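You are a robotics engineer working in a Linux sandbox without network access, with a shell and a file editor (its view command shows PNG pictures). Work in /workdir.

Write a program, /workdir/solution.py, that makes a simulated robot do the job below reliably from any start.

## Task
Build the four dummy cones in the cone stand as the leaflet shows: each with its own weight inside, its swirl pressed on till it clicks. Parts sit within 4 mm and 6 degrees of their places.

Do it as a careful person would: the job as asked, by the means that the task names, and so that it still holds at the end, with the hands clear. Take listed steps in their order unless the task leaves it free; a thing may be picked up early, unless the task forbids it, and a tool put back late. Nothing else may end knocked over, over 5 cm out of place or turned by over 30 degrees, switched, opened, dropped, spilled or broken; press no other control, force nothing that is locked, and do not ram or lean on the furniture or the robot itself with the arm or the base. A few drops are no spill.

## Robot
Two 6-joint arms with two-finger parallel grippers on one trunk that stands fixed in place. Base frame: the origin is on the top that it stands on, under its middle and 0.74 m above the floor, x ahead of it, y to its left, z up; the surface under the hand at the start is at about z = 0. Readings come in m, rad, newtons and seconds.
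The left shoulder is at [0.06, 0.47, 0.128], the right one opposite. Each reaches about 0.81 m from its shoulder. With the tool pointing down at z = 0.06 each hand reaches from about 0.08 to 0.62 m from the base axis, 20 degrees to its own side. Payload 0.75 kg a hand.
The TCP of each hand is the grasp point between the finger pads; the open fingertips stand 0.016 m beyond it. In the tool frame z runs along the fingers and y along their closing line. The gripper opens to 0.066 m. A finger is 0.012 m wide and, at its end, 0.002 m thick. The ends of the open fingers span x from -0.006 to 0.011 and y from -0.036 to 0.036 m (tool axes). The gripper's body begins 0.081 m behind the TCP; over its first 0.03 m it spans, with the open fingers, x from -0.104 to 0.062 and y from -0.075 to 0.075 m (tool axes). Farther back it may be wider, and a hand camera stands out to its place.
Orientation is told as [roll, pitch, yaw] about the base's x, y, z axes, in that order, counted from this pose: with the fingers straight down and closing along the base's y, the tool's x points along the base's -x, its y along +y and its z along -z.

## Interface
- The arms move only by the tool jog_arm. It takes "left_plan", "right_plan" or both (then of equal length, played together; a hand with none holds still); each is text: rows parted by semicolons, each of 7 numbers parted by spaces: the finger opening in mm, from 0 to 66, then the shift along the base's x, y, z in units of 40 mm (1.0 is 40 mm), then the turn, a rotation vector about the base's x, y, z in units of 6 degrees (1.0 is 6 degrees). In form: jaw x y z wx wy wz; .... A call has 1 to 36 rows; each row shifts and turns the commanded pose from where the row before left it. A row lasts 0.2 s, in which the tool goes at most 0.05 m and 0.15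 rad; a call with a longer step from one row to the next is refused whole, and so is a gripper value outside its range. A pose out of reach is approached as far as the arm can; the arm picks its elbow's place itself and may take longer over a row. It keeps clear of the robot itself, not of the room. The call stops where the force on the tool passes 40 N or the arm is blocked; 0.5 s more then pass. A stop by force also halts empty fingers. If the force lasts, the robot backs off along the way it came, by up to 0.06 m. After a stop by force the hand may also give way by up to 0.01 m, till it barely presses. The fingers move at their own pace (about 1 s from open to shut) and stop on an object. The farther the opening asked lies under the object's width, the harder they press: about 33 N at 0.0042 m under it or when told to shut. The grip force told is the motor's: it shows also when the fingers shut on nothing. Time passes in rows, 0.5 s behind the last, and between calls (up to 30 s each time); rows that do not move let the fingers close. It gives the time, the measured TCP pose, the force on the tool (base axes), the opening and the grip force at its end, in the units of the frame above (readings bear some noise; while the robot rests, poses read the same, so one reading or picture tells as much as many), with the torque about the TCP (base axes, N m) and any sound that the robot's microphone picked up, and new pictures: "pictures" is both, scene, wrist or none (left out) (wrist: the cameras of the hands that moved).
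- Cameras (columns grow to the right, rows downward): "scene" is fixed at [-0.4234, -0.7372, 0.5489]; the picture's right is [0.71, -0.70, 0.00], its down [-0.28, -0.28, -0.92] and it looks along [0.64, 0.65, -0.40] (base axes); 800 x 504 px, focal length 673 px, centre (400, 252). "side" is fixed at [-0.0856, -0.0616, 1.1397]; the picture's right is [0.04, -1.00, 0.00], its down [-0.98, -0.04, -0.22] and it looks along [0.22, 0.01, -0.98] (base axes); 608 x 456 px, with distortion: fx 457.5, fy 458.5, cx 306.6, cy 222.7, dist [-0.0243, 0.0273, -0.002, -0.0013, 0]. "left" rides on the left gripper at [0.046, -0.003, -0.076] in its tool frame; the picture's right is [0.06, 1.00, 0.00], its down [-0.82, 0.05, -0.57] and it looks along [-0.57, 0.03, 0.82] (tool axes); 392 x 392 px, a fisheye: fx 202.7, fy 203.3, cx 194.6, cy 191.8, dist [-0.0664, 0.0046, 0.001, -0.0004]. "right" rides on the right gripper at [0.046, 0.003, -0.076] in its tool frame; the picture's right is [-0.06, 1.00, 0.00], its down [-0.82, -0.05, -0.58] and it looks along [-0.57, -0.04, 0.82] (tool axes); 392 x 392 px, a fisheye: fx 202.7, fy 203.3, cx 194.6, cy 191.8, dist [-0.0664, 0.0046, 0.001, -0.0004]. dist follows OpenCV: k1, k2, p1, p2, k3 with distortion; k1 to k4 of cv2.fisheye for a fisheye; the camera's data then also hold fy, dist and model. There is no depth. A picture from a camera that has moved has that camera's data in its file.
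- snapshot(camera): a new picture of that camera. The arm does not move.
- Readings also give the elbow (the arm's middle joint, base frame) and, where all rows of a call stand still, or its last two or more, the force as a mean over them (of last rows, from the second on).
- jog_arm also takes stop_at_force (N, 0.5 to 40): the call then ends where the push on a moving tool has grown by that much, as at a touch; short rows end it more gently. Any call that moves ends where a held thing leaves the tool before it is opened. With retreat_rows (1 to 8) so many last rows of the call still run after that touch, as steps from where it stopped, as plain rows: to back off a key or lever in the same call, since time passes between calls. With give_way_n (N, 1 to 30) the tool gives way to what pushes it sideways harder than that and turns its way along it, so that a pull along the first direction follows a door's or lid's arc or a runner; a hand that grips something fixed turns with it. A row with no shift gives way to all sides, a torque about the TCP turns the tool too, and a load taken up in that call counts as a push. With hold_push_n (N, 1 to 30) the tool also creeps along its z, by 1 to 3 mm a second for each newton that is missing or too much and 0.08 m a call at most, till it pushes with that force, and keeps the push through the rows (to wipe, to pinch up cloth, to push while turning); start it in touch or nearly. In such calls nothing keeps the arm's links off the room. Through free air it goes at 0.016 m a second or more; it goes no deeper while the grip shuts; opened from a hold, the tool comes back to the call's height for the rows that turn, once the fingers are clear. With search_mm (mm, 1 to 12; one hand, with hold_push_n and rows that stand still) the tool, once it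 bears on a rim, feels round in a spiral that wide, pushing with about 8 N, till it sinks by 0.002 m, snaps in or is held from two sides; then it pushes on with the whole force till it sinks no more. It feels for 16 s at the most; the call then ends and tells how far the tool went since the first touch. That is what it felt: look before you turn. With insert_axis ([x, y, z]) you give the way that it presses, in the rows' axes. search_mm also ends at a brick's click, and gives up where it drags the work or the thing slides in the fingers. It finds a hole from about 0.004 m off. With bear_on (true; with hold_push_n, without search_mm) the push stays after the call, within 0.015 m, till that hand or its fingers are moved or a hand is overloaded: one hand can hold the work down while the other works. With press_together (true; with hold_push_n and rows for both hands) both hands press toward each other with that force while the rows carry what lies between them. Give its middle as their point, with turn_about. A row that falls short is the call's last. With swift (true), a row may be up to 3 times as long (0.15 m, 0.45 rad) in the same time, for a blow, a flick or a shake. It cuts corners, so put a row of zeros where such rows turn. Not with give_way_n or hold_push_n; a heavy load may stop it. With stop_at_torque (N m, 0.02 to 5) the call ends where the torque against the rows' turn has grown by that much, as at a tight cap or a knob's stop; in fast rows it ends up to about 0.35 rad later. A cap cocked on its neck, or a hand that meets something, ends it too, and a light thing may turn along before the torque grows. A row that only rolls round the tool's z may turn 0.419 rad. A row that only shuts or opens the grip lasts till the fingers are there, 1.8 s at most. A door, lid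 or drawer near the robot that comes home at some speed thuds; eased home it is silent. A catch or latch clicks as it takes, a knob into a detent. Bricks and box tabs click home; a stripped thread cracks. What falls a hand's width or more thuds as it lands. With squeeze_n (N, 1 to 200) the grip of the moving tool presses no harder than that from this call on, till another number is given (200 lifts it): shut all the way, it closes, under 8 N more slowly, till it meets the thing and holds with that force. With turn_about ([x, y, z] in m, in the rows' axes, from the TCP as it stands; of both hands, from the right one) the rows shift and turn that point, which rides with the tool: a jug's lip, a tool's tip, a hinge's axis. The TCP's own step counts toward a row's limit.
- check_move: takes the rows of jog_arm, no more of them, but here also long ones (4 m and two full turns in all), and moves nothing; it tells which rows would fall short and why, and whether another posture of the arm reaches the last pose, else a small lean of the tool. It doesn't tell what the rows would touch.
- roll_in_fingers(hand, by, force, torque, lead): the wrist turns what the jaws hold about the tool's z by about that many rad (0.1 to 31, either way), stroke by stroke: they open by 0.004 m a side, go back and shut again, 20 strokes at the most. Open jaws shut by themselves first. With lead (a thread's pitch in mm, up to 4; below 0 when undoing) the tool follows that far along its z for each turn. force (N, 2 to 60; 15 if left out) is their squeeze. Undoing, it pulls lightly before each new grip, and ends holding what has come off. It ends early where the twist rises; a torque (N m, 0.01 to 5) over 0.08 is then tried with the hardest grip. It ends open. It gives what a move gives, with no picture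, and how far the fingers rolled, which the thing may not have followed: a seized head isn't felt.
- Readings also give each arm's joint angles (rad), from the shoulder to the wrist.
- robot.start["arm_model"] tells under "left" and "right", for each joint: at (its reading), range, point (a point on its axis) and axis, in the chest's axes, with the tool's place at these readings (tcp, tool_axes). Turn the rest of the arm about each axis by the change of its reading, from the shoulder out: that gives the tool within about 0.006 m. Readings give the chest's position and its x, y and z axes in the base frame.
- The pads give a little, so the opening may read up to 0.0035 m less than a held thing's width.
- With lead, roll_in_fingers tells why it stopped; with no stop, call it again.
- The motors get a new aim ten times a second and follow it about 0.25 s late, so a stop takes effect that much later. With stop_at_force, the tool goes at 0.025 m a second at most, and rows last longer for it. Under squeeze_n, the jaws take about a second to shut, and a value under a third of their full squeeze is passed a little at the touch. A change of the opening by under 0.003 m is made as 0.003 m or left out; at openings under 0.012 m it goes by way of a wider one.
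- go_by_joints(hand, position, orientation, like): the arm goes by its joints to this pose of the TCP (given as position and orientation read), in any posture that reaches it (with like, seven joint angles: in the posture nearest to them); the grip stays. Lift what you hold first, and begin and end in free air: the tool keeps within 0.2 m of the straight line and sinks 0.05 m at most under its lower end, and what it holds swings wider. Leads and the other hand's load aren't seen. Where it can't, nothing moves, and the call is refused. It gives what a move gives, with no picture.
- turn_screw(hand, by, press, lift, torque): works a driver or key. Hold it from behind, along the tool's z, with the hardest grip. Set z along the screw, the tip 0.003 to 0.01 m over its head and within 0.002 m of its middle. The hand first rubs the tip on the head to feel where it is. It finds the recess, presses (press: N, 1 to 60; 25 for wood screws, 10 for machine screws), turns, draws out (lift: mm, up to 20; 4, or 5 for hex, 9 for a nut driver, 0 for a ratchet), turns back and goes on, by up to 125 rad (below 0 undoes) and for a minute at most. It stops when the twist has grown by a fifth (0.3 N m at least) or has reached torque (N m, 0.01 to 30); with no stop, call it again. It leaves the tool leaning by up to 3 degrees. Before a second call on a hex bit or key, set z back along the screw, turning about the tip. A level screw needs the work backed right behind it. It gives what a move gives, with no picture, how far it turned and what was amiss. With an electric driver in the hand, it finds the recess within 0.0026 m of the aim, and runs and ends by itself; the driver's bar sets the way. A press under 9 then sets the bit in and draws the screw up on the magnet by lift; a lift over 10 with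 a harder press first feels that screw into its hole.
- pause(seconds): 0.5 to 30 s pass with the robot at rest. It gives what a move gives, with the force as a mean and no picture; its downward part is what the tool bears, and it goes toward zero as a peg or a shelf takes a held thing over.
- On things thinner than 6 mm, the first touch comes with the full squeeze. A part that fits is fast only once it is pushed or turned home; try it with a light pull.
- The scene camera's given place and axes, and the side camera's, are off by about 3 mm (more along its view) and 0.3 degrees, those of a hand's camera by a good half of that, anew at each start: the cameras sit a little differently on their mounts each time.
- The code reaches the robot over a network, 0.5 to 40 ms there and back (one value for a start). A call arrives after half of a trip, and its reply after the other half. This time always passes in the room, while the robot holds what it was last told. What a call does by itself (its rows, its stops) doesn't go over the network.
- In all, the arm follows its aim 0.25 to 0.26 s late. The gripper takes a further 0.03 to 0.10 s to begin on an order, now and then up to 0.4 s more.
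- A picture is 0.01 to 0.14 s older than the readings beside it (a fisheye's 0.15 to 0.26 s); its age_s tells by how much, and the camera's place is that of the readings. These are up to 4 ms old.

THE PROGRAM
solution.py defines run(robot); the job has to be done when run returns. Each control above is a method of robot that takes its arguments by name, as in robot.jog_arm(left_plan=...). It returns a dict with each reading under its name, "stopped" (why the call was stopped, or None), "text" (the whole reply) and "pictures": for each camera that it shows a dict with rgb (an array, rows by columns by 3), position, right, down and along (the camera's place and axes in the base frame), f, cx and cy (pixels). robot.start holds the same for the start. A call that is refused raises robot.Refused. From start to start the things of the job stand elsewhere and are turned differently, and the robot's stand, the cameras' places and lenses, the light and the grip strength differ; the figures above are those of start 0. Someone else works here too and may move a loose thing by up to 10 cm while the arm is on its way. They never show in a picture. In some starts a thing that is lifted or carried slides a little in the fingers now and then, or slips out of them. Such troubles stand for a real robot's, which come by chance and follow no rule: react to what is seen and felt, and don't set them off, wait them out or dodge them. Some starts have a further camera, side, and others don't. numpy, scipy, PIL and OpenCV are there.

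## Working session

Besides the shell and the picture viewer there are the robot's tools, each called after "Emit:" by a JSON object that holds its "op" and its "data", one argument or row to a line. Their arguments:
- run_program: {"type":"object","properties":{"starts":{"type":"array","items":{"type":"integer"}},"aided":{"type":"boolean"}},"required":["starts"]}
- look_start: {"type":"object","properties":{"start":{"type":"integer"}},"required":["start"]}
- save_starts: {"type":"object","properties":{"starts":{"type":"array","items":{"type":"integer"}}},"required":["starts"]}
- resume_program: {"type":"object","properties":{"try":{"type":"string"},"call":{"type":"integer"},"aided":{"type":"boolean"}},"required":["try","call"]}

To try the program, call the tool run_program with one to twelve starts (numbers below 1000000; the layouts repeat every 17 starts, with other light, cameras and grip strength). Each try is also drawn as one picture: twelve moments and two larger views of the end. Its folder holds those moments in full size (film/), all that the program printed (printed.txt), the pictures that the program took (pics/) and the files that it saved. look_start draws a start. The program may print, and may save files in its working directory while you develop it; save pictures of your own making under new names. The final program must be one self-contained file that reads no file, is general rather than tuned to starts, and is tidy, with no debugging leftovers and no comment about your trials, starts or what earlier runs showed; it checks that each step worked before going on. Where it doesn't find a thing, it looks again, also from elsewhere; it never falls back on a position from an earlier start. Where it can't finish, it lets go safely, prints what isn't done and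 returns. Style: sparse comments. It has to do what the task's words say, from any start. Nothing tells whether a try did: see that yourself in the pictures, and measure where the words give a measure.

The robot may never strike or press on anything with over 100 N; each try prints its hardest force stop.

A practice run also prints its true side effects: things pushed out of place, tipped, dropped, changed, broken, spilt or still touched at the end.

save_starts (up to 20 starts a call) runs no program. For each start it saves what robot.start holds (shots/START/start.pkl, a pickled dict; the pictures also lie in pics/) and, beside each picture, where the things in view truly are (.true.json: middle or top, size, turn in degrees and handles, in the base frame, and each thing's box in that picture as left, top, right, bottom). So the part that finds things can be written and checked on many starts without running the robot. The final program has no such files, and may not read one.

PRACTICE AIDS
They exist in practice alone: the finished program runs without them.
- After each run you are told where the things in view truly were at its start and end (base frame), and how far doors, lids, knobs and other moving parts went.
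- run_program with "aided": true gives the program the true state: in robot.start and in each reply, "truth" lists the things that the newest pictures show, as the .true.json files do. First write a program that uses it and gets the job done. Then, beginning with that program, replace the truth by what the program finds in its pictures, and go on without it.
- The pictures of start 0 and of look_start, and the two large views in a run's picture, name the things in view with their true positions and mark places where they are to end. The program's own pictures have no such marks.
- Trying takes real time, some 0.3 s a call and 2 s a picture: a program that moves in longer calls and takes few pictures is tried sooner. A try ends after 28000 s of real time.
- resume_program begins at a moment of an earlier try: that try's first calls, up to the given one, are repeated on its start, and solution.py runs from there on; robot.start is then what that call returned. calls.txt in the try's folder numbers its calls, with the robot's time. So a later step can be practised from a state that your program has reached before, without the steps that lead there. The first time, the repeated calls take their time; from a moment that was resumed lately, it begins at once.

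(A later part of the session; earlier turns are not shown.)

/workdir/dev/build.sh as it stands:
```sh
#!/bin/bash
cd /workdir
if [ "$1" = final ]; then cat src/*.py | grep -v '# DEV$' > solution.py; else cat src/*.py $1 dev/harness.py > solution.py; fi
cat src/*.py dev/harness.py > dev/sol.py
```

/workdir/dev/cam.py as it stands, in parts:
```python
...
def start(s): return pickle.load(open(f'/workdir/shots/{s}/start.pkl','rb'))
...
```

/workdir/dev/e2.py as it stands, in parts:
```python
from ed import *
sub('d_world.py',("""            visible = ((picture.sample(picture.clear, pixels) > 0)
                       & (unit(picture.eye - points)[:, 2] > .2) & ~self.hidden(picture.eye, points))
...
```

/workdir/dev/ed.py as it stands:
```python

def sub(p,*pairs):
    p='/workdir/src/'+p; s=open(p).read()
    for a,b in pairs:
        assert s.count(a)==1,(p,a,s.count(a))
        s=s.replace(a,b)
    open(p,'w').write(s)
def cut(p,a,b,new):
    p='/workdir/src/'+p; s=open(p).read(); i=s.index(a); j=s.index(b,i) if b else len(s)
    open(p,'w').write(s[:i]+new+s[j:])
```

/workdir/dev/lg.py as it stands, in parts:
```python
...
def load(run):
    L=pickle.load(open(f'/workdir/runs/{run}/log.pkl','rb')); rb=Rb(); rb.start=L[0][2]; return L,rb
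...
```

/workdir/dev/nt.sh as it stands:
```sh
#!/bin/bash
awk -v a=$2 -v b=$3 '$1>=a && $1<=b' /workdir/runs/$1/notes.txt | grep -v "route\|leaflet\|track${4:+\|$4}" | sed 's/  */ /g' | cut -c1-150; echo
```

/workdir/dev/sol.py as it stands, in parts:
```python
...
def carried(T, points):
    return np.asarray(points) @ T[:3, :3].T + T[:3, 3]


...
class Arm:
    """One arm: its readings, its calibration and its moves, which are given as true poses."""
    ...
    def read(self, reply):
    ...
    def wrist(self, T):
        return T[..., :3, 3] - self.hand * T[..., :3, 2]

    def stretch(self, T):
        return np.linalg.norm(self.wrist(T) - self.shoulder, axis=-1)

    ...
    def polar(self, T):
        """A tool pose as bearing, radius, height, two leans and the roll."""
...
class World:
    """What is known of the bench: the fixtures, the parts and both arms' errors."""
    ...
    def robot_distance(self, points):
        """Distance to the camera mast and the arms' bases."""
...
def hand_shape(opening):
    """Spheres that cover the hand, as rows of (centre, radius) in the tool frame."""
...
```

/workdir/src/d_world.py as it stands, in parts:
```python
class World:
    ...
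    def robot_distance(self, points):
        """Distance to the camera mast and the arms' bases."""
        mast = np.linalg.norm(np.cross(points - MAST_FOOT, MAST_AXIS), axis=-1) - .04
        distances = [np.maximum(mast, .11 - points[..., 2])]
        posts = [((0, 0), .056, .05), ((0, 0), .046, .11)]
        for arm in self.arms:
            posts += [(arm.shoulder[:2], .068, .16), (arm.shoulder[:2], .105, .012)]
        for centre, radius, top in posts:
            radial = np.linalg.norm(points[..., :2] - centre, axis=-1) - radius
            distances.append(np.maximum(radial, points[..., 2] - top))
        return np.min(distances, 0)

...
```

```bash
cd /workdir/dev; python3 - <<'EOF'
import pickle
L=pickle.load(open('/workdir/runs/021_start65/log.pkl','rb'))
for i in (389,390,391,393,394,395,396):
    n,k,r,dt=L[i]
    print(i,k); print(r['text'][:300].replace('\n',' | ')); print(r['right_position'],r['right_joint angles'] if 'right_joint angles' in r else [x for x in r if 'joint' in x])
EOF
./nt.sh 021_start65 394 398
```

```text
389 {'right_plan': '66.00000 -0.06996 0.66415 -0.03722 -0.05639 -0.23585 0.84065;66.00000 -0.08892 0.62640 -0.18627 -0.00388 0.01144 0.86931;66.00000 -0.15793 0.59236 -0.18640 -0.00545 0.01115 0.86934;66.00000 -0.22056 0.55097 -0.18653 -0.00697 0.01068 0.86936;66.00000 -0.27605 0.50325 -0.18666 -0.00843 0.01002 0.86939;66.00000 -0.32380 0.45024 -0.18678 -0.00980 0.00920 0.86941;66.00000 -0.36334 0.39306 -0.18690 -0.01107 0.00821 0.86944;66.00000 -0.39436 0.33286 -0.18700 -0.01221 0.00708 0.86946;66.00000 -0.41669 0.27080 -0.18709 -0.01322 0.00582 0.86949;66.00000 -0.43033 0.20806 -0.18717 -0.01407 0.00445 0.86951;66.00000 -0.43543 0.14577 -0.18723 -0.01475 0.00299 0.86954;66.00000 -0.43224 0.08502 -0.18728 -0.01525 0.00145 0.86957;66.00000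 -0.00583 -0.01029 -0.57639 -0.17329 0.11287 -0.00345;66.00000 0.00000 0.00000 0.00000 0.00000 0.00000 0.00000;66.00000 0.00000 0.00000 0.00000 0.00000 0.00000 0.00000', 'pictures': 'wrist'}
time: 1209.9 | left_position: [0.2946, 0.5433, 0.2325] | left_orientation: [0.019, -0.049, 0.231] | left_wrist_force: [4.7, 0.7, 1.1] | left_mean force: [4.54, 1.29, 0.85] | left_ft_torque: [0.02, -0.12, 0.01] | left_grip_width: 0.066 | left_finger_force: 0.0 | left_joint angles: [-0.29, -0.408, 0.0, 1.962, -0.016,
[0.138, -0.3494, 0.1154] [0.997, -0.656, 0.0, 2.522, 0.0, 1.314, 0.234]
390 {'right_plan': '66.00000 0.01157 -0.01277 -0.40912 -0.01339 0.01765 -0.05744;66.00000 0.00273 -0.00681 -0.40873 -0.01322 0.01725 -0.02892;66.00000 0.00319 -0.00683 -0.40839 -0.01347 0.01647 -0.02871'}
time: 1211.2 | left_position: [0.2944, 0.5433, 0.2325] | left_orientation: [0.019, -0.049, 0.231] | left_wrist_force: [4.1, 1.3, 1.1] | left_ft_torque: [-0.03, -0.11, -0.01] | left_grip_width: 0.066 | left_finger_force: 0.0 | left_joint angles: [-0.29, -0.408, 0.0, 1.963, -0.016, 1.538, -0.059] | left_elbow: [-0.00
[0.1376, -0.3501, 0.0672] [0.997, -0.564, 0.0, 2.646, 0.0, 1.103, 0.241]
391 {'right_plan': '66.00000 0.00211 -0.00099 -0.11286 -0.00002 0.00184 -0.00498;66.00000 0.00213 -0.00099 -0.11286 -0.00010 0.00184 -0.00497;66.00000 0.00216 -0.00098 -0.11283 -0.00009 0.00181 -0.00496;66.00000 0.00218 -0.00096 -0.11280 -0.00009 0.00178 -0.00496;66.00000 0.00221 -0.00094 -0.11278 -0.00009 0.00174 -0.00495;66.00000 0.00224 -0.00092 -0.11275 -0.00009 0.00171 -0.00494;66.00000 0.00228 -0.00090 -0.11272 -0.00009 0.00167 -0.00492;66.00000 0.00231 -0.00087 -0.11270 -0.00009 0.00163 -0.00490;66.00000 0.00234 -0.00085 -0.11268 -0.00008 0.00159 -0.00488;66.00000 0.00000 0.00000 0.00000 0.00000 0.00000 0.00000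;66.00000 0.00000 0.00000 0.00000 0.00000 0.00000 0.00000', 'stop_at_force': 18, 'pictures': 'wrist'}
time: 1213.2 | left_position: [0.2941, 0.5433, 0.2324] | left_orientation: [0.019, -0.049, 0.231] | left_wrist_force: [4.1, 1.3, 1.6] | left_ft_torque: [0.01, -0.1, 0.0] | left_grip_width: 0.066 | left_finger_force: 0.0 | left_joint angles: [-0.29, -0.408, 0.0, 1.963, -0.017, 1.538, -0.059] | left_elbow: [-0.0018, 
[0.1383, -0.3494, 0.0411] [0.995, -0.485, 0.0, 2.702, 0.0, 0.967, 0.248]
393 {'right_plan': '66.00000 0.00583 0.02047 -0.13807 -0.49170 0.34073 0.66932;66.00000 0.00986 0.02354 -0.06101 -0.30339 0.25299 0.63658;66.00000 0.00993 0.02404 -0.06105 -0.29114 0.27480 0.63320;66.00000 0.00999 0.02453 -0.06112 -0.27905 0.29649 0.62875;66.00000 0.00000 0.00000 0.00000 0.00000 0.00000 0.00000;66.00000 0.00000 0.00000 0.00000 0.00000 0.00000 0.00000', 'pictures': 'wrist'}
time: 1218.2 | left_position: [0.2931, 0.5434, 0.2321] | left_orientation: [0.019, -0.049, 0.232] | left_wrist_force: [2.5, 0.7, 0.8] | left_mean force: [2.8, 0.9, 0.35] | left_ft_torque: [0.0, -0.07, 0.03] | left_grip_width: 0.066 | left_finger_force: 0.1 | left_joint angles: [-0.29, -0.41, 0.0, 1.965, -0.017, 1.5
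[0.1378, -0.3476, 0.1135] [1.009, -0.485, 0.0, 2.443, -0.002, 1.414, -0.002]
394 {'right_plan': '66.00000 -0.01368 -0.03744 -0.43856 0.01515 -0.00324 0.00717;66.00000 0.00579 -0.00718 -0.38651 0.03123 -0.01379 0.00675;66.00000 0.00610 -0.00711 -0.38629 0.03123 -0.01409 0.00647'}
time: 1219.5 | left_position: [0.293, 0.5433, 0.2321] | left_orientation: [0.019, -0.049, 0.232] | left_wrist_force: [2.0, 1.6, 0.5] | left_ft_torque: [-0.05, -0.08, 0.0] | left_grip_width: 0.066 | left_finger_force: 0.0 | left_joint angles: [-0.291, -0.412, 0.0, 1.965, -0.017, 1.539, -0.059] | left_elbow: [-0.003,
[0.1373, -0.3461, 0.0702] [1.018, -0.41, 0.0, 2.548, -0.003, 1.215, 0.0]
395 {'right_plan': '66.00000 0.02454 -0.05558 -0.07708 -0.04729 0.05772 -0.06078'}
time: 1220.3 | left_position: [0.2929, 0.5433, 0.2322] | left_orientation: [0.019, -0.049, 0.232] | left_wrist_force: [2.7, 1.1, -0.2] | left_ft_torque: [0.01, -0.09, -0.01] | left_grip_width: 0.066 | left_finger_force: 0.0 | left_joint angles: [-0.291, -0.412, 0.0, 1.965, -0.017, 1.539, -0.059] | left_elbow: [-0.0
[0.139, -0.3489, 0.0664] [0.993, -0.4, 0.0, 2.557, 0.0, 1.203, -0.021]
396 {'right_plan': '66.00000 -0.00450 0.00273 -0.12211 -0.00484 -0.00759 -0.00057;66.00000 -0.00448 0.00274 -0.12209 -0.00490 -0.00766 -0.00105;66.00000 -0.00448 0.00278 -0.12207 -0.00492 -0.00775 -0.00159;66.00000 -0.00444 0.00280 -0.12205 -0.00377 -0.00600 0.00801;66.00000 -0.00301 0.00191 -0.12203 -0.00375 -0.00601 0.00379;66.00000 -0.00227 0.00148 -0.12202 -0.00376 -0.00605 0.00158;66.00000 -0.00222 0.00150 -0.12200 -0.00376 -0.00610 0.00159;66.00000 -0.00218 0.00152 -0.12199 -0.00376 -0.00614 0.00160;66.00000 0.00000 0.00000 0.00000 0.00000 0.00000 0.00000;66.00000 0.00000 0.00000 0.00000 0.00000 0.00000 0.00000', 'stop_at_force': 18, 'pictures':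 'wrist'}
time: 1222.9 | left_position: [0.2928, 0.5432, 0.2325] | left_orientation: [0.019, -0.049, 0.232] | left_wrist_force: [2.1, 0.6, 0.3] | left_mean force: [2.29, 0.3, -0.27] | left_ft_torque: [0.01, -0.08, -0.04] | left_grip_width: 0.066 | left_finger_force: 0.1 | left_joint angles: [-0.291, -0.412, 0.0, 1.965, -0.01
[0.1392, -0.3475, 0.0266] [1.005, -0.276, 0.0, 2.628, -0.005, 1.005, -0.005]
394 settle 1 [ 1. -2.2 -3.2] [-0.3 0.3 -0.3]
395 settle 2 [-0.9 0.7 0.7] [-0.2 -0.2 0.1]
396 refit 0.95
396 sight cream [ 138. -345.6 35.2] [ 0. 95.] 0
396 settle 0 [-0.8 -0.9 0.9] [-0.1 0.2 0. ]
397 grip 0.0524
397 inhand 0.98
397 hold [-0.1 -0.1 0.4 -1.4 -4.8 -0.3] 0.0524 True
398 put cost 0.09306717477024205
```

```bash
cd /workdir/dev; python3 - <<'EOF'
import pickle, numpy as np, glob
import sol
from sol import *
L=pickle.load(open('/workdir/runs/021_start65/log.pkl','rb'))
class R: start=L[0][2]
a=Arm(R,'right'); print(a.upper,a.fore,a.hand, R.start['arm_model']['right']['range'])
for i in (390,391,396):
    a.read(L[i][2]); print(i,a.stretch(a.reading),a.stretch(a.tool),L[i][2]['right_joint angles'], a.wrist(a.reading)-a.shoulder)
print(L[391][2]['text'])
EOF
```

```text
0.3058469715396901 0.30007075832209973 0.19982314680737065 [[-3.05433, 3.05433], [-1.81514, 1.22173], [0.0, 0.0], [0.03491, 3.10669], [-3.05433, 3.05433], [-1.8326, 2.19911], [-3.05433, 3.05433]]
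390 0.20542635979699153 0.20542635979699153 [0.997, -0.564, 0.0, 2.646, 0.0, 1.103, 0.241] [0.08243342 0.12710932 0.13873695]
391 0.18929728041365262 0.18929728041365262 [0.995, -0.485, 0.0, 2.702, 0.0, 0.967, 0.248] [0.08276932 0.12764169 0.11265123]
396 0.21055691351852687 0.21055691351852687 [1.005, -0.276, 0.0, 2.628, -0.005, 1.005, -0.005] [0.10139352 0.15896486 0.09372162]
time: 1213.2
left_position: [0.2941, 0.5433, 0.2324]
left_orientation: [0.019, -0.049, 0.231]
left_wrist_force: [4.1, 1.3, 1.6]
left_ft_torque: [0.01, -0.1, 0.0]
left_grip_width: 0.066
left_finger_force: 0.0
left_joint angles: [-0.29, -0.408, 0.0, 1.963, -0.017, 1.538, -0.059]
left_elbow: [-0.0018, 0.451, 0.4269]
right_position: [0.1383, -0.3494, 0.0411]
right_orientation: [-0.011, 0.04, 0.747]
right_wrist_force: [-0.6, -0.4, 3.5]
right_ft_torque: [-0.13, 0.09, 0.02]
right_grip_width: 0.066
right_finger_force: 0.0
right_joint angles: [0.995, -0.485, 0.0, 2.702, 0.0, 0.967, 0.248]
right_elbow: [0.012, -0.543, 0.4211]
right hand out of reach, approached as far as the arm can: row 7 (row 7: the arm would meet the robot's body; short by 0.005 m and 0.0 rad)
right joints allow a turn about the tool's z of: [0.0, -0.698]
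chest position: [-0.0001, -0.0, 0.1281]
chest axes: [[1.0, 0.0, 0.0], [0.0, 1.0, 0.0], [0.0, 0.0, 1.0]]
```

```bash
cd /workdir/dev; cat > t30.py <<'EOF'
import pickle, numpy as np, glob, sys
from sol import *
np.set_printoptions(suppress=True,precision=3)
for f in sorted(glob.glob('/workdir/runs/01[3-9]*/log.pkl')+glob.glob('/workdir/runs/02*/log.pkl')):
    L=pickle.load(open(f,'rb'))
    class R: start=L[0][2]
    arms=[Arm(R,'left'),Arm(R,'right')]; w=World(arms); low=(1,)
    for i,(n,k,r,dt) in enumerate(L):
        if isinstance(r,str) or n!='jog_arm': continue
        a=arms['right_plan' in k]; a.read(r); S=hand_shape(a.opening)
        P=carried(a.reading,S[:,:3]); d=w.robot_distance(P)-S[:,3]; j=d.argmin()
        if "robot's body" in r['text']:
            print(f[14:-8],i,a.side,a.reading[:3,3],'room',round(d[j]*1e3),S[j],P[j],[l for l in r['text'].split('\n') if "body" in l][0][58:150])
        elif d[j]<low[0]: low=(d[j],i,a.side,S[j],P[j])
    if low[0]<.02: print('   ok',f[14:-8],round(low[0]*1e3),*low[1:])
EOF
python3 t30.py
```

```text
   ok 013_start5 16 18 right [ 0.052  0.    -0.082  0.018] [0.075 0.019 0.144]
   ok 013_start6 9 29 left [-0.098  0.    -0.112  0.028] [0.041 0.014 0.181]
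   ok 014_start0 -2 51 right [ 0.052  0.    -0.082  0.018] [0.023 0.057 0.126]
   ok 014_start12 18 166 right [ 0.052  0.    -0.082  0.018] [ 0.019 -0.375  0.137]
   ok 014_start15 17 88 right [ 0.021  0.063 -0.055  0.   ] [0.052 0.035 0.123]
   ok 014_start5 17 18 right [ 0.052  0.    -0.082  0.018] [0.075 0.02  0.145]
015_start28 49 right [-0.006  0.1    0.084] room -2 [ 0.052  0.    -0.082  0.018] [0.012 0.038 0.158]  row 1 (row 1: the arm would meet the robot's body; short by 0.007 m and 0.017 rad)
   ok 015_start28 -2 48 right [ 0.052  0.    -0.082  0.018] [0.012 0.038 0.158]
   ok 015_start29 18 176 right [ 0.052  0.    -0.082  0.018] [ 0.021 -0.374  0.109]
   ok 017_start30 20 86 right [ 0.021  0.063 -0.055  0.   ] [0.052 0.04  0.124]
   ok 017_start31 6 197 right [ 0.052  0.    -0.082  0.018] [ 0.111 -0.393  0.109]
017_start32 91 right [ 0.088 -0.024  0.043] room -3 [0.004 0.036 0.017 0.   ] [ 0.049 -0.022  0.047]  row 7 (row 7: the arm would meet the robot's body; short by 0.005 m and 0.0 rad)
017_start32 95 right [ 0.089 -0.017  0.059] room 6 [-0.001  0.036  0.017  0.   ] [ 0.051 -0.01   0.065]  row 6 (row 6: the arm would meet the robot's body; short by 0.004 m and 0.0 rad)
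017_start32 102 left [ 0.087 -0.019  0.044] room -1 [-0.001 -0.033  0.017  0.   ] [ 0.05  -0.014  0.049] row 1 (row 1: the arm would meet the robot's body; short by 0.006 m and 0.017 rad)
017_start32 113 right [ 0.086 -0.036  0.043] room -2 [0.004 0.036 0.017 0.   ] [ 0.048 -0.024  0.046]  row 7 (row 7: the arm would meet the robot's body; short by 0.005 m and 0.0 rad)
   ok 017_start32 -1 122 right [-0.003  0.04   0.008  0.   ] [ 0.049 -0.024  0.04 ]
   ok 017_start34 8 52 right [ 0.015  0.065 -0.086  0.012] [-0.014  0.059  0.14 ]
   ok 017_start36 11 226 right [ 0.052  0.    -0.082  0.018] [ 0.156 -0.46   0.136]
   ok 017_start39 18 20 right [ 0.052  0.    -0.082  0.018] [0.076 0.02  0.146]
   ok 017_start40 20 17 left [-0.098  0.    -0.112  0.028] [0.04  0.036 0.199]
   ok 018_start42 18 68 left [ 0.015 -0.065 -0.086  0.012] [0.05  0.058 0.14 ]
   ok 018_start45 8 55 left [-0.02  -0.065 -0.086  0.012] [-0.068  0.058  0.229]
   ok 018_start46 9 107 right [-0.02   0.065 -0.086  0.012] [ 0.053 -0.041  0.1  ]
   ok 018_start47 9 115 right [ 0.021  0.063 -0.046  0.   ] [0.052 0.02  0.117]
   ok 019_start45 14 61 left [-0.02  -0.065 -0.086  0.012] [-0.063  0.062  0.192]
   ok 019_start46 17 300 left [ 0.015 -0.065 -0.086  0.012] [0.057 0.048 0.139]
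019_start48 399 right [ 0.138 -0.349  0.04 ] room 12 [ 0.052  0.    -0.082  0.018] [ 0.102 -0.382  0.124]  row 7 (row 7: the arm would meet the robot's body; short by 0.004 m and 0.0 rad)
   ok 019_start48 12 398 right [ 0.052  0.    -0.082  0.018] [ 0.103 -0.382  0.15 ]
   ok 019_start49 15 78 right [ 0.021  0.063 -0.055  0.   ] [0.05  0.035 0.122]
   ok 019_start52 7 611 left [ 0.015 -0.065 -0.086  0.012] [ 0.049 -0.043  0.103]
021_start65 391 right [ 0.138 -0.349  0.041] room 12 [ 0.052  0.    -0.082  0.018] [ 0.102 -0.382  0.125]  row 7 (row 7: the arm would meet the robot's body; short by 0.005 m and 0.0 rad)
   ok 021_start65 11 390 right [ 0.052  0.    -0.082  0.018] [ 0.102 -0.383  0.151]
   ok 021_start66 15 85 right [ 0.021  0.063 -0.055  0.   ] [0.051 0.032 0.122]
   ok 021_start68 6 58 left [-0.098  0.    -0.112  0.028] [0.032 0.022 0.193]
   ok 021_start69 4 414 left [ 0.015 -0.065 -0.086  0.012] [ 0.047 -0.041  0.102]
```

```bash
cd /workdir/dev; cat > t31.py <<'EOF'
import pickle, numpy as np, glob, sys
from sol import *
np.set_printoptions(suppress=True,precision=3)
for f in sorted(glob.glob('/workdir/runs/01[3-9]*/log.pkl')+glob.glob('/workdir/runs/02*/log.pkl')):
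    L=pickle.load(open(f,'rb'))
    class R: start=L[0][2]
    arms=[Arm(R,'left'),Arm(R,'right')]; w=World(arms); low=(1,)
    for i,(n,k,r,dt) in enumerate(L):
        if isinstance(r,str) or n!='jog_arm': continue
        a=arms['right_plan' in k]; a.read(r); s=a.stretch(a.reading)
        if s<low[0]: low=(s,i,a.side,a.wrist(a.reading)-a.shoulder,a.polar(a.reading),"robot's body" in r['text'])
    if low[0]<.225: print(f[14:-8],round(low[0]*1e3),*low[1:])
EOF
python3 t31.py
```

```text
013_start5 206 34 left [-0.017 -0.167  0.12 ] [-1.737  0.264  0.074 -0.058 -0.507 -0.157] False
013_start6 219 67 left [ 0.155 -0.061  0.143] [-0.459  0.158  0.072 -0.071  0.038 -0.067] False
013_start8 216 34 left [ 0.145 -0.108  0.118] [-0.586  0.274  0.07   0.05  -0.488  0.101] False
014_start0 155 147 right [0.02  0.132 0.08 ] [ 1.241  0.214  0.027 -0.121 -0.426 -0.069] False
014_start12 185 165 right [-0.05   0.15   0.097] [ 1.918  0.154  0.026  0.02   0.019 -0.126] False
014_start15 206 173 right [0.168 0.079 0.088] [ 0.385  0.251  0.027 -0.05  -0.332 -0.09 ] False
014_start5 206 36 left [-0.016 -0.167  0.12 ] [-1.735  0.264  0.073 -0.06  -0.505 -0.155] False
014_start8 217 29 left [ 0.147 -0.107  0.117] [-0.584  0.275  0.069  0.045 -0.487  0.099] False
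015_start28 189 166 right [0.113 0.114 0.099] [ 0.813  0.17   0.027  0.02  -0.047 -0.03 ] False
015_start29 185 177 right [-0.05   0.15   0.096] [ 1.921  0.155  0.024  0.021  0.017 -0.121] False
016_start18 201 26 left [ 0.132 -0.078  0.131] [-0.494  0.216  0.069  0.03  -0.32  -0.152] False
016_start26 222 303 right [0.172 0.102 0.097] [ 0.543  0.231  0.028  0.01  -0.154  0.009] False
017_start30 161 177 right [0.025 0.132 0.088] [ 1.363  0.206  0.029 -0.016 -0.363 -0.063] False
017_start31 178 196 right [0.08  0.127 0.096] [ 1.003  0.142  0.024 -0.004  0.04   0.015] False
017_start32 211 209 right [0.186 0.05  0.087] [ 0.393  0.251  0.026  0.13  -0.306  0.436] False
017_start33 209 152 right [0.148 0.124 0.081] [ 1.016  0.236  0.026  0.313 -0.273  0.834] False
017_start34 170 149 right [0.045 0.139 0.087] [ 1.233  0.211  0.026 -0.018 -0.332  0.202] False
017_start35 202 18 left [ 0.133 -0.078  0.131] [-0.493  0.217  0.07   0.03  -0.324 -0.143] False
017_start36 182 224 right [0.151 0.027 0.097] [ 0.152  0.148  0.025 -0.019  0.026  0.098] False
017_start39 206 33 left [-0.017 -0.167  0.119] [-1.742  0.264  0.073 -0.061 -0.508 -0.157] False
017_start40 174 154 right [0.11  0.108 0.08 ] [ 0.443  0.214  0.028 -0.264 -0.352 -0.688] False
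017_start41 217 222 right [0.184 0.062 0.097] [ 0.321  0.191  0.026 -0.003  0.014 -0.091] False
018_start42 173 30 left [ 0.075 -0.102  0.118] [-0.853  0.218  0.069  0.057 -0.479  0.121] False
018_start43 221 261 right [0.171 0.102 0.097] [ 0.549  0.229  0.028  0.011 -0.149  0.003] False
018_start45 187 214 right [0.111 0.112 0.1  ] [ 0.81   0.169  0.028  0.015 -0.053 -0.03 ] False
018_start46 187 258 right [-0.051  0.152  0.098] [ 1.92   0.155  0.026  0.022  0.022 -0.128] False
018_start47 162 239 right [0.026 0.135 0.086] [ 1.357  0.205  0.026 -0.018 -0.346 -0.06 ] False
019_start45 188 363 right [0.113 0.114 0.099] [ 0.807  0.169  0.027  0.016 -0.042 -0.024] False
019_start46 222 56 left [ 0.019 -0.167  0.145] [-1.458  0.16   0.073  0.     0.04  -0.125] False
019_start48 189 399 right [0.082 0.129 0.112] [ 0.996  0.144  0.04  -0.004  0.044 -0.236] True
019_start49 211 334 right [0.185 0.05  0.087] [ 0.395  0.249  0.026  0.128 -0.299  0.43 ] False
019_start50 208 403 right [0.149 0.123 0.078] [ 1.012  0.235  0.023  0.313 -0.265  0.838] False
021_start64 163 680 right [0.025 0.135 0.088] [ 1.36   0.206  0.029 -0.021 -0.352 -0.064] False
021_start65 189 391 right [0.083 0.128 0.113] [ 0.994  0.144  0.041 -0.001  0.041 -0.247] True
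021_start66 211 323 right [0.185 0.049 0.087] [ 0.397  0.25   0.027  0.133 -0.307  0.429] False
021_start67 209 401 right [0.149 0.124 0.08 ] [ 1.015  0.237  0.025  0.315 -0.274  0.843] False
021_start68 172 388 right [0.047 0.141 0.086] [ 1.237  0.212  0.025 -0.011 -0.323  0.198] False
```

```bash
cd /workdir/dev; python3 - <<'EOF'
from ed import *
sub('d_world.py',("(arm.shoulder[:2], .068, .16)","(arm.shoulder[:2], .077, .16)"))
EOF
cd ..; bash dev/build.sh; du -sh runs; df -h . | tail -1
```

```text
6.9G	runs
/dev/vda        252G  9.8G   72G  12% /
```

Emit:
{"op": "run_program", "data": {
  "starts": [70,71,72,73,74,75,76,77,78,79,80,82]
}}

```text
start 70: the program ran to its end; ended at 480 s after 249 calls; force stops 0; side effects: none; picture: runs/022_start70/film.png
truly, at the start (base frame, m): dummy cone middle [0.288, 0.166, 0.038], turned 6.0 degrees; ballast weight middle [0.255, -0.13, 0.044], turned -90.0 degrees; dummy cone middle [0.151, 0.043, 0.038], turned 106.0 degrees; ballast weight middle [0.255, -0.01, 0.044], turned -90.0 degrees; dummy cone middle [0.476, -0.042, 0.038], turned 166.0 degrees; ballast weight middle [0.255, -0.19, 0.044], turned -90.0 degrees; dummy cone middle [0.473, 0.165, 0.038], turned -26.0 degrees; ballast weight middle [0.255, -0.07, 0.044], turned -90.0 degrees; dummy swirl middle [0.346, -0.345, 0.035], turned -164.0 degrees; dummy swirl middle [0.097, -0.264, 0.035], turned 131.0 degrees; dummy swirl middle [0.481, -0.167, 0.035], turned -101.0 degrees; dummy swirl middle [0.203, -0.447, 0.035], turned 120.0 degrees; leaflet middle [0.645, -0.129, 0.133], turned -91.0 degrees
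truly, at the end (base frame, m): dummy cone middle [0.39, -0.221, 0.043], turned -38.0 degrees; ballast weight middle [0.39, 0.021, 0.049], turned -90.0 degrees; dummy cone middle [0.39, 0.02, 0.043], turned 120.0 degrees; ballast weight middle [0.39, -0.06, 0.049], turned -105.0 degrees; dummy cone middle [0.39, -0.06, 0.043], turned 167.0 degrees; ballast weight middle [0.39, -0.14, 0.049], turned -103.0 degrees; dummy cone middle [0.39, -0.14, 0.043], turned -100.0 degrees; ballast weight middle [0.39, -0.221, 0.049], turned -118.0 degrees; dummy swirl middle [0.39, 0.02, 0.108], turned -133.0 degrees; dummy swirl middle [0.39, -0.06, 0.108], turned 100.0 degrees; dummy swirl middle [0.39, -0.14, 0.108], turned -85.0 degrees; dummy swirl middle [0.39, -0.221, 0.108], turned 149.0 degrees
All four cones are built.

start 71: the program ran to its end; ended at 422 s after 206 calls; force stops 0; side effects: none; picture: runs/022_start71/film.png
truly, at the start (base frame, m): dummy cone middle [0.211, 0.209, 0.038], turned 19.0 degrees; ballast weight middle [0.255, -0.13, 0.044], turned -90.0 degrees; dummy cone middle [0.469, -0.083, 0.038], turned 156.0 degrees; ballast weight middle [0.255, -0.01, 0.044], turned -90.0 degrees; dummy cone middle [0.348, 0.107, 0.038], turned 143.0 degrees; ballast weight middle [0.255, -0.19, 0.044], turned -90.0 degrees; dummy cone middle [0.397, 0.204, 0.038], turned -169.0 degrees; ballast weight middle [0.255, -0.07, 0.044], turned -90.0 degrees; dummy swirl middle [0.374, -0.498, 0.035], turned 35.0 degrees; dummy swirl middle [0.305, -0.33, 0.035], turned 137.0 degrees; dummy swirl middle [0.257, -0.491, 0.035], turned 28.0 degrees; dummy swirl middle [0.517, -0.356, 0.035], turned -90.0 degrees; leaflet middle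 [0.645, -0.017, 0.133], turned -94.0 degrees
truly, at the end (base frame, m): dummy cone middle [0.39, 0.02, 0.043], turned 18.0 degrees; ballast weight middle [0.39, 0.021, 0.049], turned -87.0 degrees; dummy cone middle [0.39, -0.059, 0.043], turned 155.0 degrees; ballast weight middle [0.39, -0.059, 0.049], turned -104.0 degrees; dummy cone middle [0.391, -0.14, 0.043], turned 116.0 degrees; ballast weight middle [0.391, -0.14, 0.049], turned -100.0 degrees; dummy cone middle [0.39, -0.221, 0.043], turned 131.0 degrees; ballast weight middle [0.39, -0.22, 0.049], turned -120.0 degrees; dummy swirl middle [0.39, 0.02, 0.108], turned 94.0 degrees; dummy swirl middle [0.39, -0.059, 0.108], turned 152.0 degrees; dummy swirl middle [0.391, -0.14, 0.108], turned 75.0 degrees; dummy swirl middle [0.39, -0.221, 0.108], turned -60.0 degrees
All four cones are built.

start 72: the program ran to its end; ended at 459 s after 230 calls; force stops 0; side effects: none; picture: runs/022_start72/film.png
truly, at the start (base frame, m): dummy cone middle [0.342, 0.272, 0.038], turned -141.0 degrees; ballast weight middle [0.205, 0.02, 0.044], turned -90.0 degrees; dummy cone middle [0.25, 0.397, 0.038], turned 72.0 degrees; ballast weight middle [0.205, 0.14, 0.044], turned -90.0 degrees; dummy cone middle [0.337, 0.423, 0.038], turned 113.0 degrees; ballast weight middle [0.205, -0.04, 0.044], turned -90.0 degrees; dummy cone middle [0.123, 0.18, 0.038], turned -23.0 degrees; ballast weight middle [0.205, 0.08, 0.044], turned -90.0 degrees; dummy swirl middle [0.434, -0.152, 0.035], turned 179.0 degrees; dummy swirl middle [0.346, -0.239, 0.035], turned -133.0 degrees; dummy swirl middle [0.44, 0.112, 0.035], turned 75.0 degrees; dummy swirl middle [0.342, -0.363, 0.035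], turned 31.0 degrees; leaflet middle [0.591, 0.071, 0.133], turned -88.0 degrees
truly, at the end (base frame, m): dummy cone middle [0.34, 0.011, 0.043], turned -173.0 degrees; ballast weight middle [0.34, 0.169, 0.049], turned -61.0 degrees; dummy cone middle [0.34, 0.09, 0.043], turned 25.0 degrees; ballast weight middle [0.339, 0.09, 0.049], turned -89.0 degrees; dummy cone middle [0.34, 0.169, 0.043], turned 81.0 degrees; ballast weight middle [0.34, 0.011, 0.049], turned -75.0 degrees; dummy cone middle [0.339, -0.07, 0.043], turned -9.0 degrees; ballast weight middle [0.339, -0.07, 0.049], turned -106.0 degrees; dummy swirl middle [0.34, 0.169, 0.108], turned -78.0 degrees; dummy swirl middle [0.34, 0.09, 0.108], turned -72.0 degrees; dummy swirl middle [0.34, 0.011, 0.108], turned 43.0 degrees; dummy swirl middle [0.339, -0.07, 0.108], turned 75.0 degrees
All four cones are built.

start 73: the program ran to its end; ended at 427 s after 204 calls; force stops 0; side effects: none; picture: runs/022_start73/film.png
truly, at the start (base frame, m): dummy cone middle [0.088, 0.073, 0.038], turned -46.0 degrees; ballast weight middle [0.205, -0.03, 0.044], turned -90.0 degrees; dummy cone middle [0.165, 0.204, 0.038], turned -77.0 degrees; ballast weight middle [0.205, 0.09, 0.044], turned -90.0 degrees; dummy cone middle [0.421, 0.297, 0.038], turned -147.0 degrees; ballast weight middle [0.205, -0.09, 0.044], turned -90.0 degrees; dummy cone middle [0.014, 0.208, 0.038], turned 134.0 degrees; ballast weight middle [0.205, 0.03, 0.044], turned -90.0 degrees; dummy swirl middle [0.417, -0.12, 0.035], turned 4.0 degrees; dummy swirl middle [0.302, -0.261, 0.035], turned -148.0 degrees; dummy swirl middle [0.195, -0.272, 0.035], turned -173.0 degrees; dummy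 swirl middle [0.079, -0.115, 0.035], turned 100.0 degrees; leaflet middle [0.582, 0.028, 0.133], turned -92.0 degrees
truly, at the end (base frame, m): dummy cone middle [0.34, -0.04, 0.043], turned -61.0 degrees; ballast weight middle [0.341, 0.12, 0.049], turned -59.0 degrees; dummy cone middle [0.341, 0.12, 0.043], turned -48.0 degrees; ballast weight middle [0.34, 0.041, 0.049], turned -70.0 degrees; dummy cone middle [0.339, -0.12, 0.043], turned 154.0 degrees; ballast weight middle [0.339, -0.04, 0.049], turned -106.0 degrees; dummy cone middle [0.34, 0.041, 0.043], turned -179.0 degrees; ballast weight middle [0.34, -0.12, 0.049], turned -119.0 degrees; dummy swirl middle [0.341, 0.12, 0.108], turned -3.0 degrees; dummy swirl middle [0.34, 0.041, 0.108], turned -132.0 degrees; dummy swirl middle [0.34, -0.04, 0.108], turned -175.0 degrees; dummy swirl middle [0.339, -0.12, 0.108], turned 71.0 degrees
All four cones are built.

start 74: the program ran to its end; ended at 476 s after 224 calls; force stops 0; side effects: none; picture: runs/022_start74/film.png
truly, at the start (base frame, m): dummy cone middle [0.371, 0.211, 0.038], turned 102.0 degrees; ballast weight middle [0.155, -0.03, 0.044], turned -90.0 degrees; dummy cone middle [0.202, 0.404, 0.038], turned -49.0 degrees; ballast weight middle [0.155, 0.09, 0.044], turned -90.0 degrees; dummy cone middle [0.034, 0.11, 0.038], turned 133.0 degrees; ballast weight middle [0.155, -0.09, 0.044], turned -90.0 degrees; dummy cone middle [0.196, 0.279, 0.038], turned 93.0 degrees; ballast weight middle [0.155, 0.03, 0.044], turned -90.0 degrees; dummy swirl middle [0.257, -0.382, 0.035], turned 109.0 degrees; dummy swirl middle [0.118, -0.189, 0.035], turned -140.0 degrees; dummy swirl middle [0.343,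 -0.308, 0.035], turned -158.0 degrees; dummy swirl middle [0.464, -0.19, 0.035], turned -83.0 degrees; leaflet middle [0.562, 0.074, 0.133], turned -91.0 degrees
truly, at the end (base frame, m): dummy cone middle [0.29, -0.12, 0.043], turned 67.0 degrees; ballast weight middle [0.291, 0.121, 0.049], turned -75.0 degrees; dummy cone middle [0.29, 0.04, 0.043], turned -78.0 degrees; ballast weight middle [0.291, 0.04, 0.049], turned -73.0 degrees; dummy cone middle [0.29, -0.039, 0.043], turned 162.0 degrees; ballast weight middle [0.291, -0.039, 0.049], turned -106.0 degrees; dummy cone middle [0.29, 0.121, 0.043], turned -115.0 degrees; ballast weight middle [0.29, -0.119, 0.049], turned -107.0 degrees; dummy swirl middle [0.29, 0.121, 0.108], turned -162.0 degrees; dummy swirl middle [0.29, 0.04, 0.108], turned -154.0 degrees; dummy swirl middle [0.29, -0.039, 0.108], turned -129.0 degrees; dummy swirl middle [0.29, -0.12, 0.108], turned -99.0 degrees
All four cones are built.

start 75: the program ran to its end; ended at 494 s after 245 calls; force stops 0; side effects: none; picture: runs/022_start75/film.png
truly, at the start (base frame, m): dummy cone middle [0.133, 0.024, 0.038], turned -149.0 degrees; ballast weight middle [0.255, -0.03, 0.044], turned -90.0 degrees; dummy cone middle [0.564, 0.222, 0.038], turned 30.0 degrees; ballast weight middle [0.255, 0.09, 0.044], turned -90.0 degrees; dummy cone middle [0.221, 0.403, 0.038], turned -33.0 degrees; ballast weight middle [0.255, -0.09, 0.044], turned -90.0 degrees; dummy cone middle [0.365, 0.274, 0.038], turned -9.0 degrees; ballast weight middle [0.255, 0.03, 0.044], turned -90.0 degrees; dummy swirl middle [0.465, -0.399, 0.035], turned 162.0 degrees; dummy swirl middle [0.38, -0.391, 0.035], turned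 -107.0 degrees; dummy swirl middle [0.069, -0.155, 0.035], turned -69.0 degrees; dummy swirl middle [0.239, -0.41, 0.035], turned 125.0 degrees; leaflet middle [0.573, -0.049, 0.133], turned -93.0 degrees
truly, at the end (base frame, m): dummy cone middle [0.389, -0.039, 0.043], turned -179.0 degrees; ballast weight middle [0.39, 0.12, 0.049], turned -58.0 degrees; dummy cone middle [0.391, -0.119, 0.043], turned 12.0 degrees; ballast weight middle [0.39, 0.041, 0.049], turned -75.0 degrees; dummy cone middle [0.39, 0.12, 0.043], turned -64.0 degrees; ballast weight middle [0.39, -0.039, 0.049], turned -103.0 degrees; dummy cone middle [0.39, 0.041, 0.043], turned -37.0 degrees; ballast weight middle [0.391, -0.119, 0.049], turned -122.0 degrees; dummy swirl middle [0.39, 0.12, 0.108], turned -106.0 degrees; dummy swirl middle [0.39, 0.041, 0.108], turned -77.0 degrees; dummy swirl middle [0.389, -0.039, 0.108], turned -112.0 degrees; dummy swirl middle [0.391, -0.119, 0.108], turned 153.0 degrees
All four cones are built.

start 76: the program ran to its end; ended at 448 s after 219 calls; force stops 0; side effects: none; picture: runs/022_start76/film.png
truly, at the start (base frame, m): dummy cone middle [0.115, 0.324, 0.038], turned 164.0 degrees; ballast weight middle [0.255, 0.02, 0.044], turned -90.0 degrees; dummy cone middle [0.198, 0.301, 0.038], turned -84.0 degrees; ballast weight middle [0.255, 0.14, 0.044], turned -90.0 degrees; dummy cone middle [0.142, 0.154, 0.038], turned -6.0 degrees; ballast weight middle [0.255, -0.04, 0.044], turned -90.0 degrees; dummy cone middle [0.287, 0.315, 0.038], turned 123.0 degrees; ballast weight middle [0.255, 0.08, 0.044], turned -90.0 degrees; dummy swirl middle [0.517, -0.223, 0.035], turned 158.0 degrees;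 dummy swirl middle [0.128, -0.179, 0.035], turned 108.0 degrees; dummy swirl middle [0.464, 0.105, 0.035], turned 180.0 degrees; dummy swirl middle [0.353, -0.192, 0.035], turned -87.0 degrees
truly, at the end (base frame, m): dummy cone middle [0.39, 0.169, 0.043], turned -164.0 degrees; ballast weight middle [0.39, 0.169, 0.049], turned -74.0 degrees; dummy cone middle [0.39, -0.071, 0.043], turned -102.0 degrees; ballast weight middle [0.39, 0.091, 0.049], turned -75.0 degrees; dummy cone middle [0.391, 0.009, 0.043], turned 10.0 degrees; ballast weight middle [0.391, 0.009, 0.049], turned -74.0 degrees; dummy cone middle [0.39, 0.091, 0.043], turned 111.0 degrees; ballast weight middle [0.39, -0.071, 0.049], turned -122.0 degrees; dummy swirl middle [0.39, 0.169, 0.108], turned -125.0 degrees; dummy swirl middle [0.39, 0.091, 0.109], turned 149.0 degrees; dummy swirl middle [0.391, 0.01, 0.108], turned -91.0 degrees; dummy swirl middle [0.39, -0.071, 0.108], turned -87.0 degrees
All four cones are built.

start 77: the program ran to its end; ended at 575 s after 288 calls; force stops 0; side effects: none; picture: runs/022_start77/film.png
truly, at the start (base frame, m): dummy cone middle [0.487, 0.226, 0.038], turned 21.0 degrees; ballast weight middle [0.255, -0.08, 0.044], turned -90.0 degrees; dummy cone middle [0.286, 0.416, 0.038], turned -11.0 degrees; ballast weight middle [0.255, 0.04, 0.044], turned -90.0 degrees; dummy cone middle [0.412, 0.383, 0.038], turned -2.0 degrees; ballast weight middle [0.255, -0.14, 0.044], turned -90.0 degrees; dummy cone middle [0.242, 0.18, 0.038], turned 141.0 degrees; ballast weight middle [0.255, -0.02, 0.044], turned -90.0 degrees; dummy swirl middle [0.079, -0.182, 0.035], turned -115.0 degrees; dummy swirl middle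 [0.256, -0.349, 0.035], turned 123.0 degrees; dummy swirl middle [0.477, -0.104, 0.035], turned -62.0 degrees; dummy swirl middle [0.388, -0.303, 0.035], turned 2.0 degrees; leaflet middle [0.645, -0.069, 0.133], turned -89.0 degrees
truly, at the end (base frame, m): dummy cone middle [0.39, -0.009, 0.043], turned -40.0 degrees; ballast weight middle [0.39, 0.07, 0.049], turned -65.0 degrees; dummy cone middle [0.39, 0.07, 0.043], turned -46.0 degrees; ballast weight middle [0.391, -0.009, 0.049], turned -107.0 degrees; dummy cone middle [0.39, -0.089, 0.043], turned -110.0 degrees; ballast weight middle [0.389, -0.089, 0.049], turned -107.0 degrees; dummy cone middle [0.39, -0.17, 0.043], turned 96.0 degrees; ballast weight middle [0.39, -0.17, 0.049], turned -106.0 degrees; dummy swirl middle [0.39, 0.07, 0.109], turned -75.0 degrees; dummy swirl middle [0.39, -0.009, 0.108], turned 154.0 degrees; dummy swirl middle [0.39, -0.089, 0.108], turned -47.0 degrees; dummy swirl middle [0.39, -0.17, 0.108], turned 16.0 degrees
All four cones are built.

start 78: the program ran to its end; ended at 511 s after 237 calls; force stops 0; side effects: none; picture: runs/022_start78/film.png
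truly, at the start (base frame, m): dummy cone middle [0.302, 0.202, 0.038], turned 20.0 degrees; ballast weight middle [0.255, -0.03, 0.044], turned -90.0 degrees; dummy cone middle [0.487, 0.088, 0.038], turned -91.0 degrees; ballast weight middle [0.255, 0.09, 0.044], turned -90.0 degrees; dummy cone middle [0.536, 0.365, 0.038], turned 129.0 degrees; ballast weight middle [0.255, -0.09, 0.044], turned -90.0 degrees; dummy cone middle [0.38, 0.288, 0.038], turned 105.0 degrees; ballast weight middle [0.255, 0.03, 0.044], turned -90.0 degrees; dummy swirl middle [0.101, -0.055, 0.035], turned 45.0 degrees; dummy swirl middle [0.353, -0.405, 0.035], turned -73.0 degrees; dummy swirl middle [0.568, -0.377, 0.035], turned -163.0 degrees; dummy swirl middle [0.274, -0.256, 0.035], turned -166.0 degrees; leaflet middle [0.649, 0.07, 0.133], turned -92.0 degrees
truly, at the end (base frame, m): dummy cone middle [0.391, 0.12, 0.043], turned 30.0 degrees; ballast weight middle [0.39, 0.12, 0.049], turned -59.0 degrees; dummy cone middle [0.39, -0.119, 0.043], turned -108.0 degrees; ballast weight middle [0.391, 0.041, 0.049], turned -90.0 degrees; dummy cone middle [0.39, 0.041, 0.043], turned 87.0 degrees; ballast weight middle [0.391, -0.041, 0.049], turned -87.0 degrees; dummy cone middle [0.391, -0.04, 0.043], turned 41.0 degrees; ballast weight middle [0.39, -0.119, 0.049], turned -121.0 degrees; dummy swirl middle [0.391, 0.12, 0.108], turned 77.0 degrees; dummy swirl middle [0.39, 0.041, 0.108], turned 3.0 degrees; dummy swirl middle [0.391, -0.04, 0.108], turned -112.0 degrees; dummy swirl middle [0.39, -0.119, 0.108], turned -166.0 degrees
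All four cones are built.

start 79: the program ran to its end; ended at 443 s after 207 calls; force stops 0; side effects: none; picture: runs/022_start79/film.png
truly, at the start (base frame, m): dummy cone middle [0.155, 0.152, 0.038], turned 34.0 degrees; ballast weight middle [0.105, -0.03, 0.044], turned -90.0 degrees; dummy cone middle [-0.019, 0.106, 0.038], turned -112.0 degrees; ballast weight middle [0.105, 0.09, 0.044], turned -90.0 degrees; dummy cone middle [0.374, 0.254, 0.038], turned 29.0 degrees; ballast weight middle [0.105, -0.09, 0.044], turned -90.0 degrees; dummy cone middle [0.323, 0.001, 0.038], turned -37.0 degrees; ballast weight middle [0.105, 0.03, 0.044], turned -90.0 degrees; dummy swirl middle [0.044, -0.181, 0.035], turned -31.0 degrees; dummy swirl middle [0.174, -0.345, 0.035], turned -133.0 degrees; dummy swirl middle [0.299, -0.248, 0.035], turned 138.0 degrees; dummy swirl middle [0.135, -0.161, 0.035], turned 4.0 degrees; leaflet middle [0.498, -0.082, 0.133], turned -86.0 degrees
truly, at the end (base frame, m): dummy cone middle [0.241, 0.04, 0.043], turned 48.0 degrees; ballast weight middle [0.24, 0.12, 0.049], turned -59.0 degrees; dummy cone middle [0.24, 0.12, 0.043], turned -127.0 degrees; ballast weight middle [0.241, 0.04, 0.049], turned -63.0 degrees; dummy cone middle [0.24, -0.121, 0.043], turned -17.0 degrees; ballast weight middle [0.241, -0.039, 0.049], turned -106.0 degrees; dummy cone middle [0.24, -0.039, 0.043], turned -38.0 degrees; ballast weight middle [0.24, -0.121, 0.049], turned -120.0 degrees; dummy swirl middle [0.24, 0.12, 0.108], turned -74.0 degrees; dummy swirl middle [0.241, 0.04, 0.108], turned -102.0 degrees; dummy swirl middle [0.24, -0.039, 0.108], turned 153.0 degrees; dummy swirl middle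 [0.24, -0.121, 0.108], turned 64.0 degrees
All four cones are built.

start 80: the program ran to its end; ended at 437 s after 212 calls; force stops 0; side effects: none; picture: runs/022_start80/film.png
truly, at the start (base frame, m): dummy cone middle [0.069, 0.307, 0.038], turned -163.0 degrees; ballast weight middle [0.105, 0.02, 0.044], turned -90.0 degrees; dummy cone middle [0.233, 0.319, 0.038], turned -83.0 degrees; ballast weight middle [0.105, 0.14, 0.044], turned -90.0 degrees; dummy cone middle [0.37, 0.259, 0.038], turned -144.0 degrees; ballast weight middle [0.105, -0.04, 0.044], turned -90.0 degrees; dummy cone middle [0.348, 0.367, 0.038], turned 166.0 degrees; ballast weight middle [0.105, 0.08, 0.044], turned -90.0 degrees; dummy swirl middle [0.272, -0.212, 0.035], turned -63.0 degrees; dummy swirl middle [0.267, -0.413, 0.035], turned 155.0 degrees; dummy swirl middle [0.006, -0.322, 0.035], turned -108.0 degrees; dummy swirl middle [0.095, -0.135, 0.035], turned 94.0 degrees; leaflet middle [0.506, -0.009, 0.133], turned -87.0 degrees
truly, at the end (base frame, m): dummy cone middle [0.239, 0.01, 0.043], turned -147.0 degrees; ballast weight middle [0.24, 0.17, 0.049], turned -59.0 degrees; dummy cone middle [0.239, 0.09, 0.043], turned -98.0 degrees; ballast weight middle [0.239, 0.09, 0.049], turned -74.0 degrees; dummy cone middle [0.24, -0.069, 0.043], turned 171.0 degrees; ballast weight middle [0.239, 0.011, 0.049], turned -74.0 degrees; dummy cone middle [0.24, 0.17, 0.043], turned 149.0 degrees; ballast weight middle [0.24, -0.069, 0.049], turned -120.0 degrees; dummy swirl middle [0.24, 0.17, 0.108], turned -77.0 degrees; dummy swirl middle [0.239, 0.09, 0.108], turned -146.0 degrees; dummy swirl middle [0.239, 0.01, 0.108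], turned -121.0 degrees; dummy swirl middle [0.24, -0.069, 0.108], turned 64.0 degrees
All four cones are built.

start 82: the program ran to its end; ended at 526 s after 257 calls; force stops 0; side effects: none; picture: runs/022_start82/film.png
truly, at the start (base frame, m): dummy cone middle [0.215, 0.283, 0.038], turned 71.0 degrees; ballast weight middle [0.255, -0.03, 0.044], turned -90.0 degrees; dummy cone middle [0.502, 0.065, 0.038], turned 104.0 degrees; ballast weight middle [0.255, 0.09, 0.044], turned -90.0 degrees; dummy cone middle [0.143, 0.085, 0.038], turned -12.0 degrees; ballast weight middle [0.255, -0.09, 0.044], turned -90.0 degrees; dummy cone middle [0.351, 0.284, 0.038], turned -145.0 degrees; ballast weight middle [0.255, 0.03, 0.044], turned -90.0 degrees; dummy swirl middle [0.132, -0.346, 0.035], turned -17.0 degrees; dummy swirl middle [0.284, -0.243, 0.035], turned 100.0 degrees; dummy swirl middle [0.495, -0.209, 0.035], turned -105.0 degrees; dummy swirl middle [0.146, -0.229, 0.035], turned -100.0 degrees; leaflet middle [0.655, -0.082, 0.133], turned -92.0 degrees
truly, at the end (base frame, m): dummy cone middle [0.39, -0.121, 0.043], turned 11.0 degrees; ballast weight middle [0.389, 0.119, 0.049], turned -60.0 degrees; dummy cone middle [0.39, 0.12, 0.043], turned 105.0 degrees; ballast weight middle [0.39, 0.04, 0.049], turned -90.0 degrees; dummy cone middle [0.391, -0.039, 0.043], turned -42.0 degrees; ballast weight middle [0.391, -0.039, 0.049], turned -105.0 degrees; dummy cone middle [0.391, 0.04, 0.043], turned -154.0 degrees; ballast weight middle [0.389, -0.12, 0.049], turned -120.0 degrees; dummy swirl middle [0.39, 0.12, 0.108], turned 29.0 degrees; dummy swirl middle [0.391, 0.04, 0.108], turned 90.0 degrees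; dummy swirl middle [0.391, -0.039, 0.108], turned -91.0 degrees; dummy swirl middle [0.39, -0.121, 0.108], turned -126.0 degrees
All four cones are built.
```

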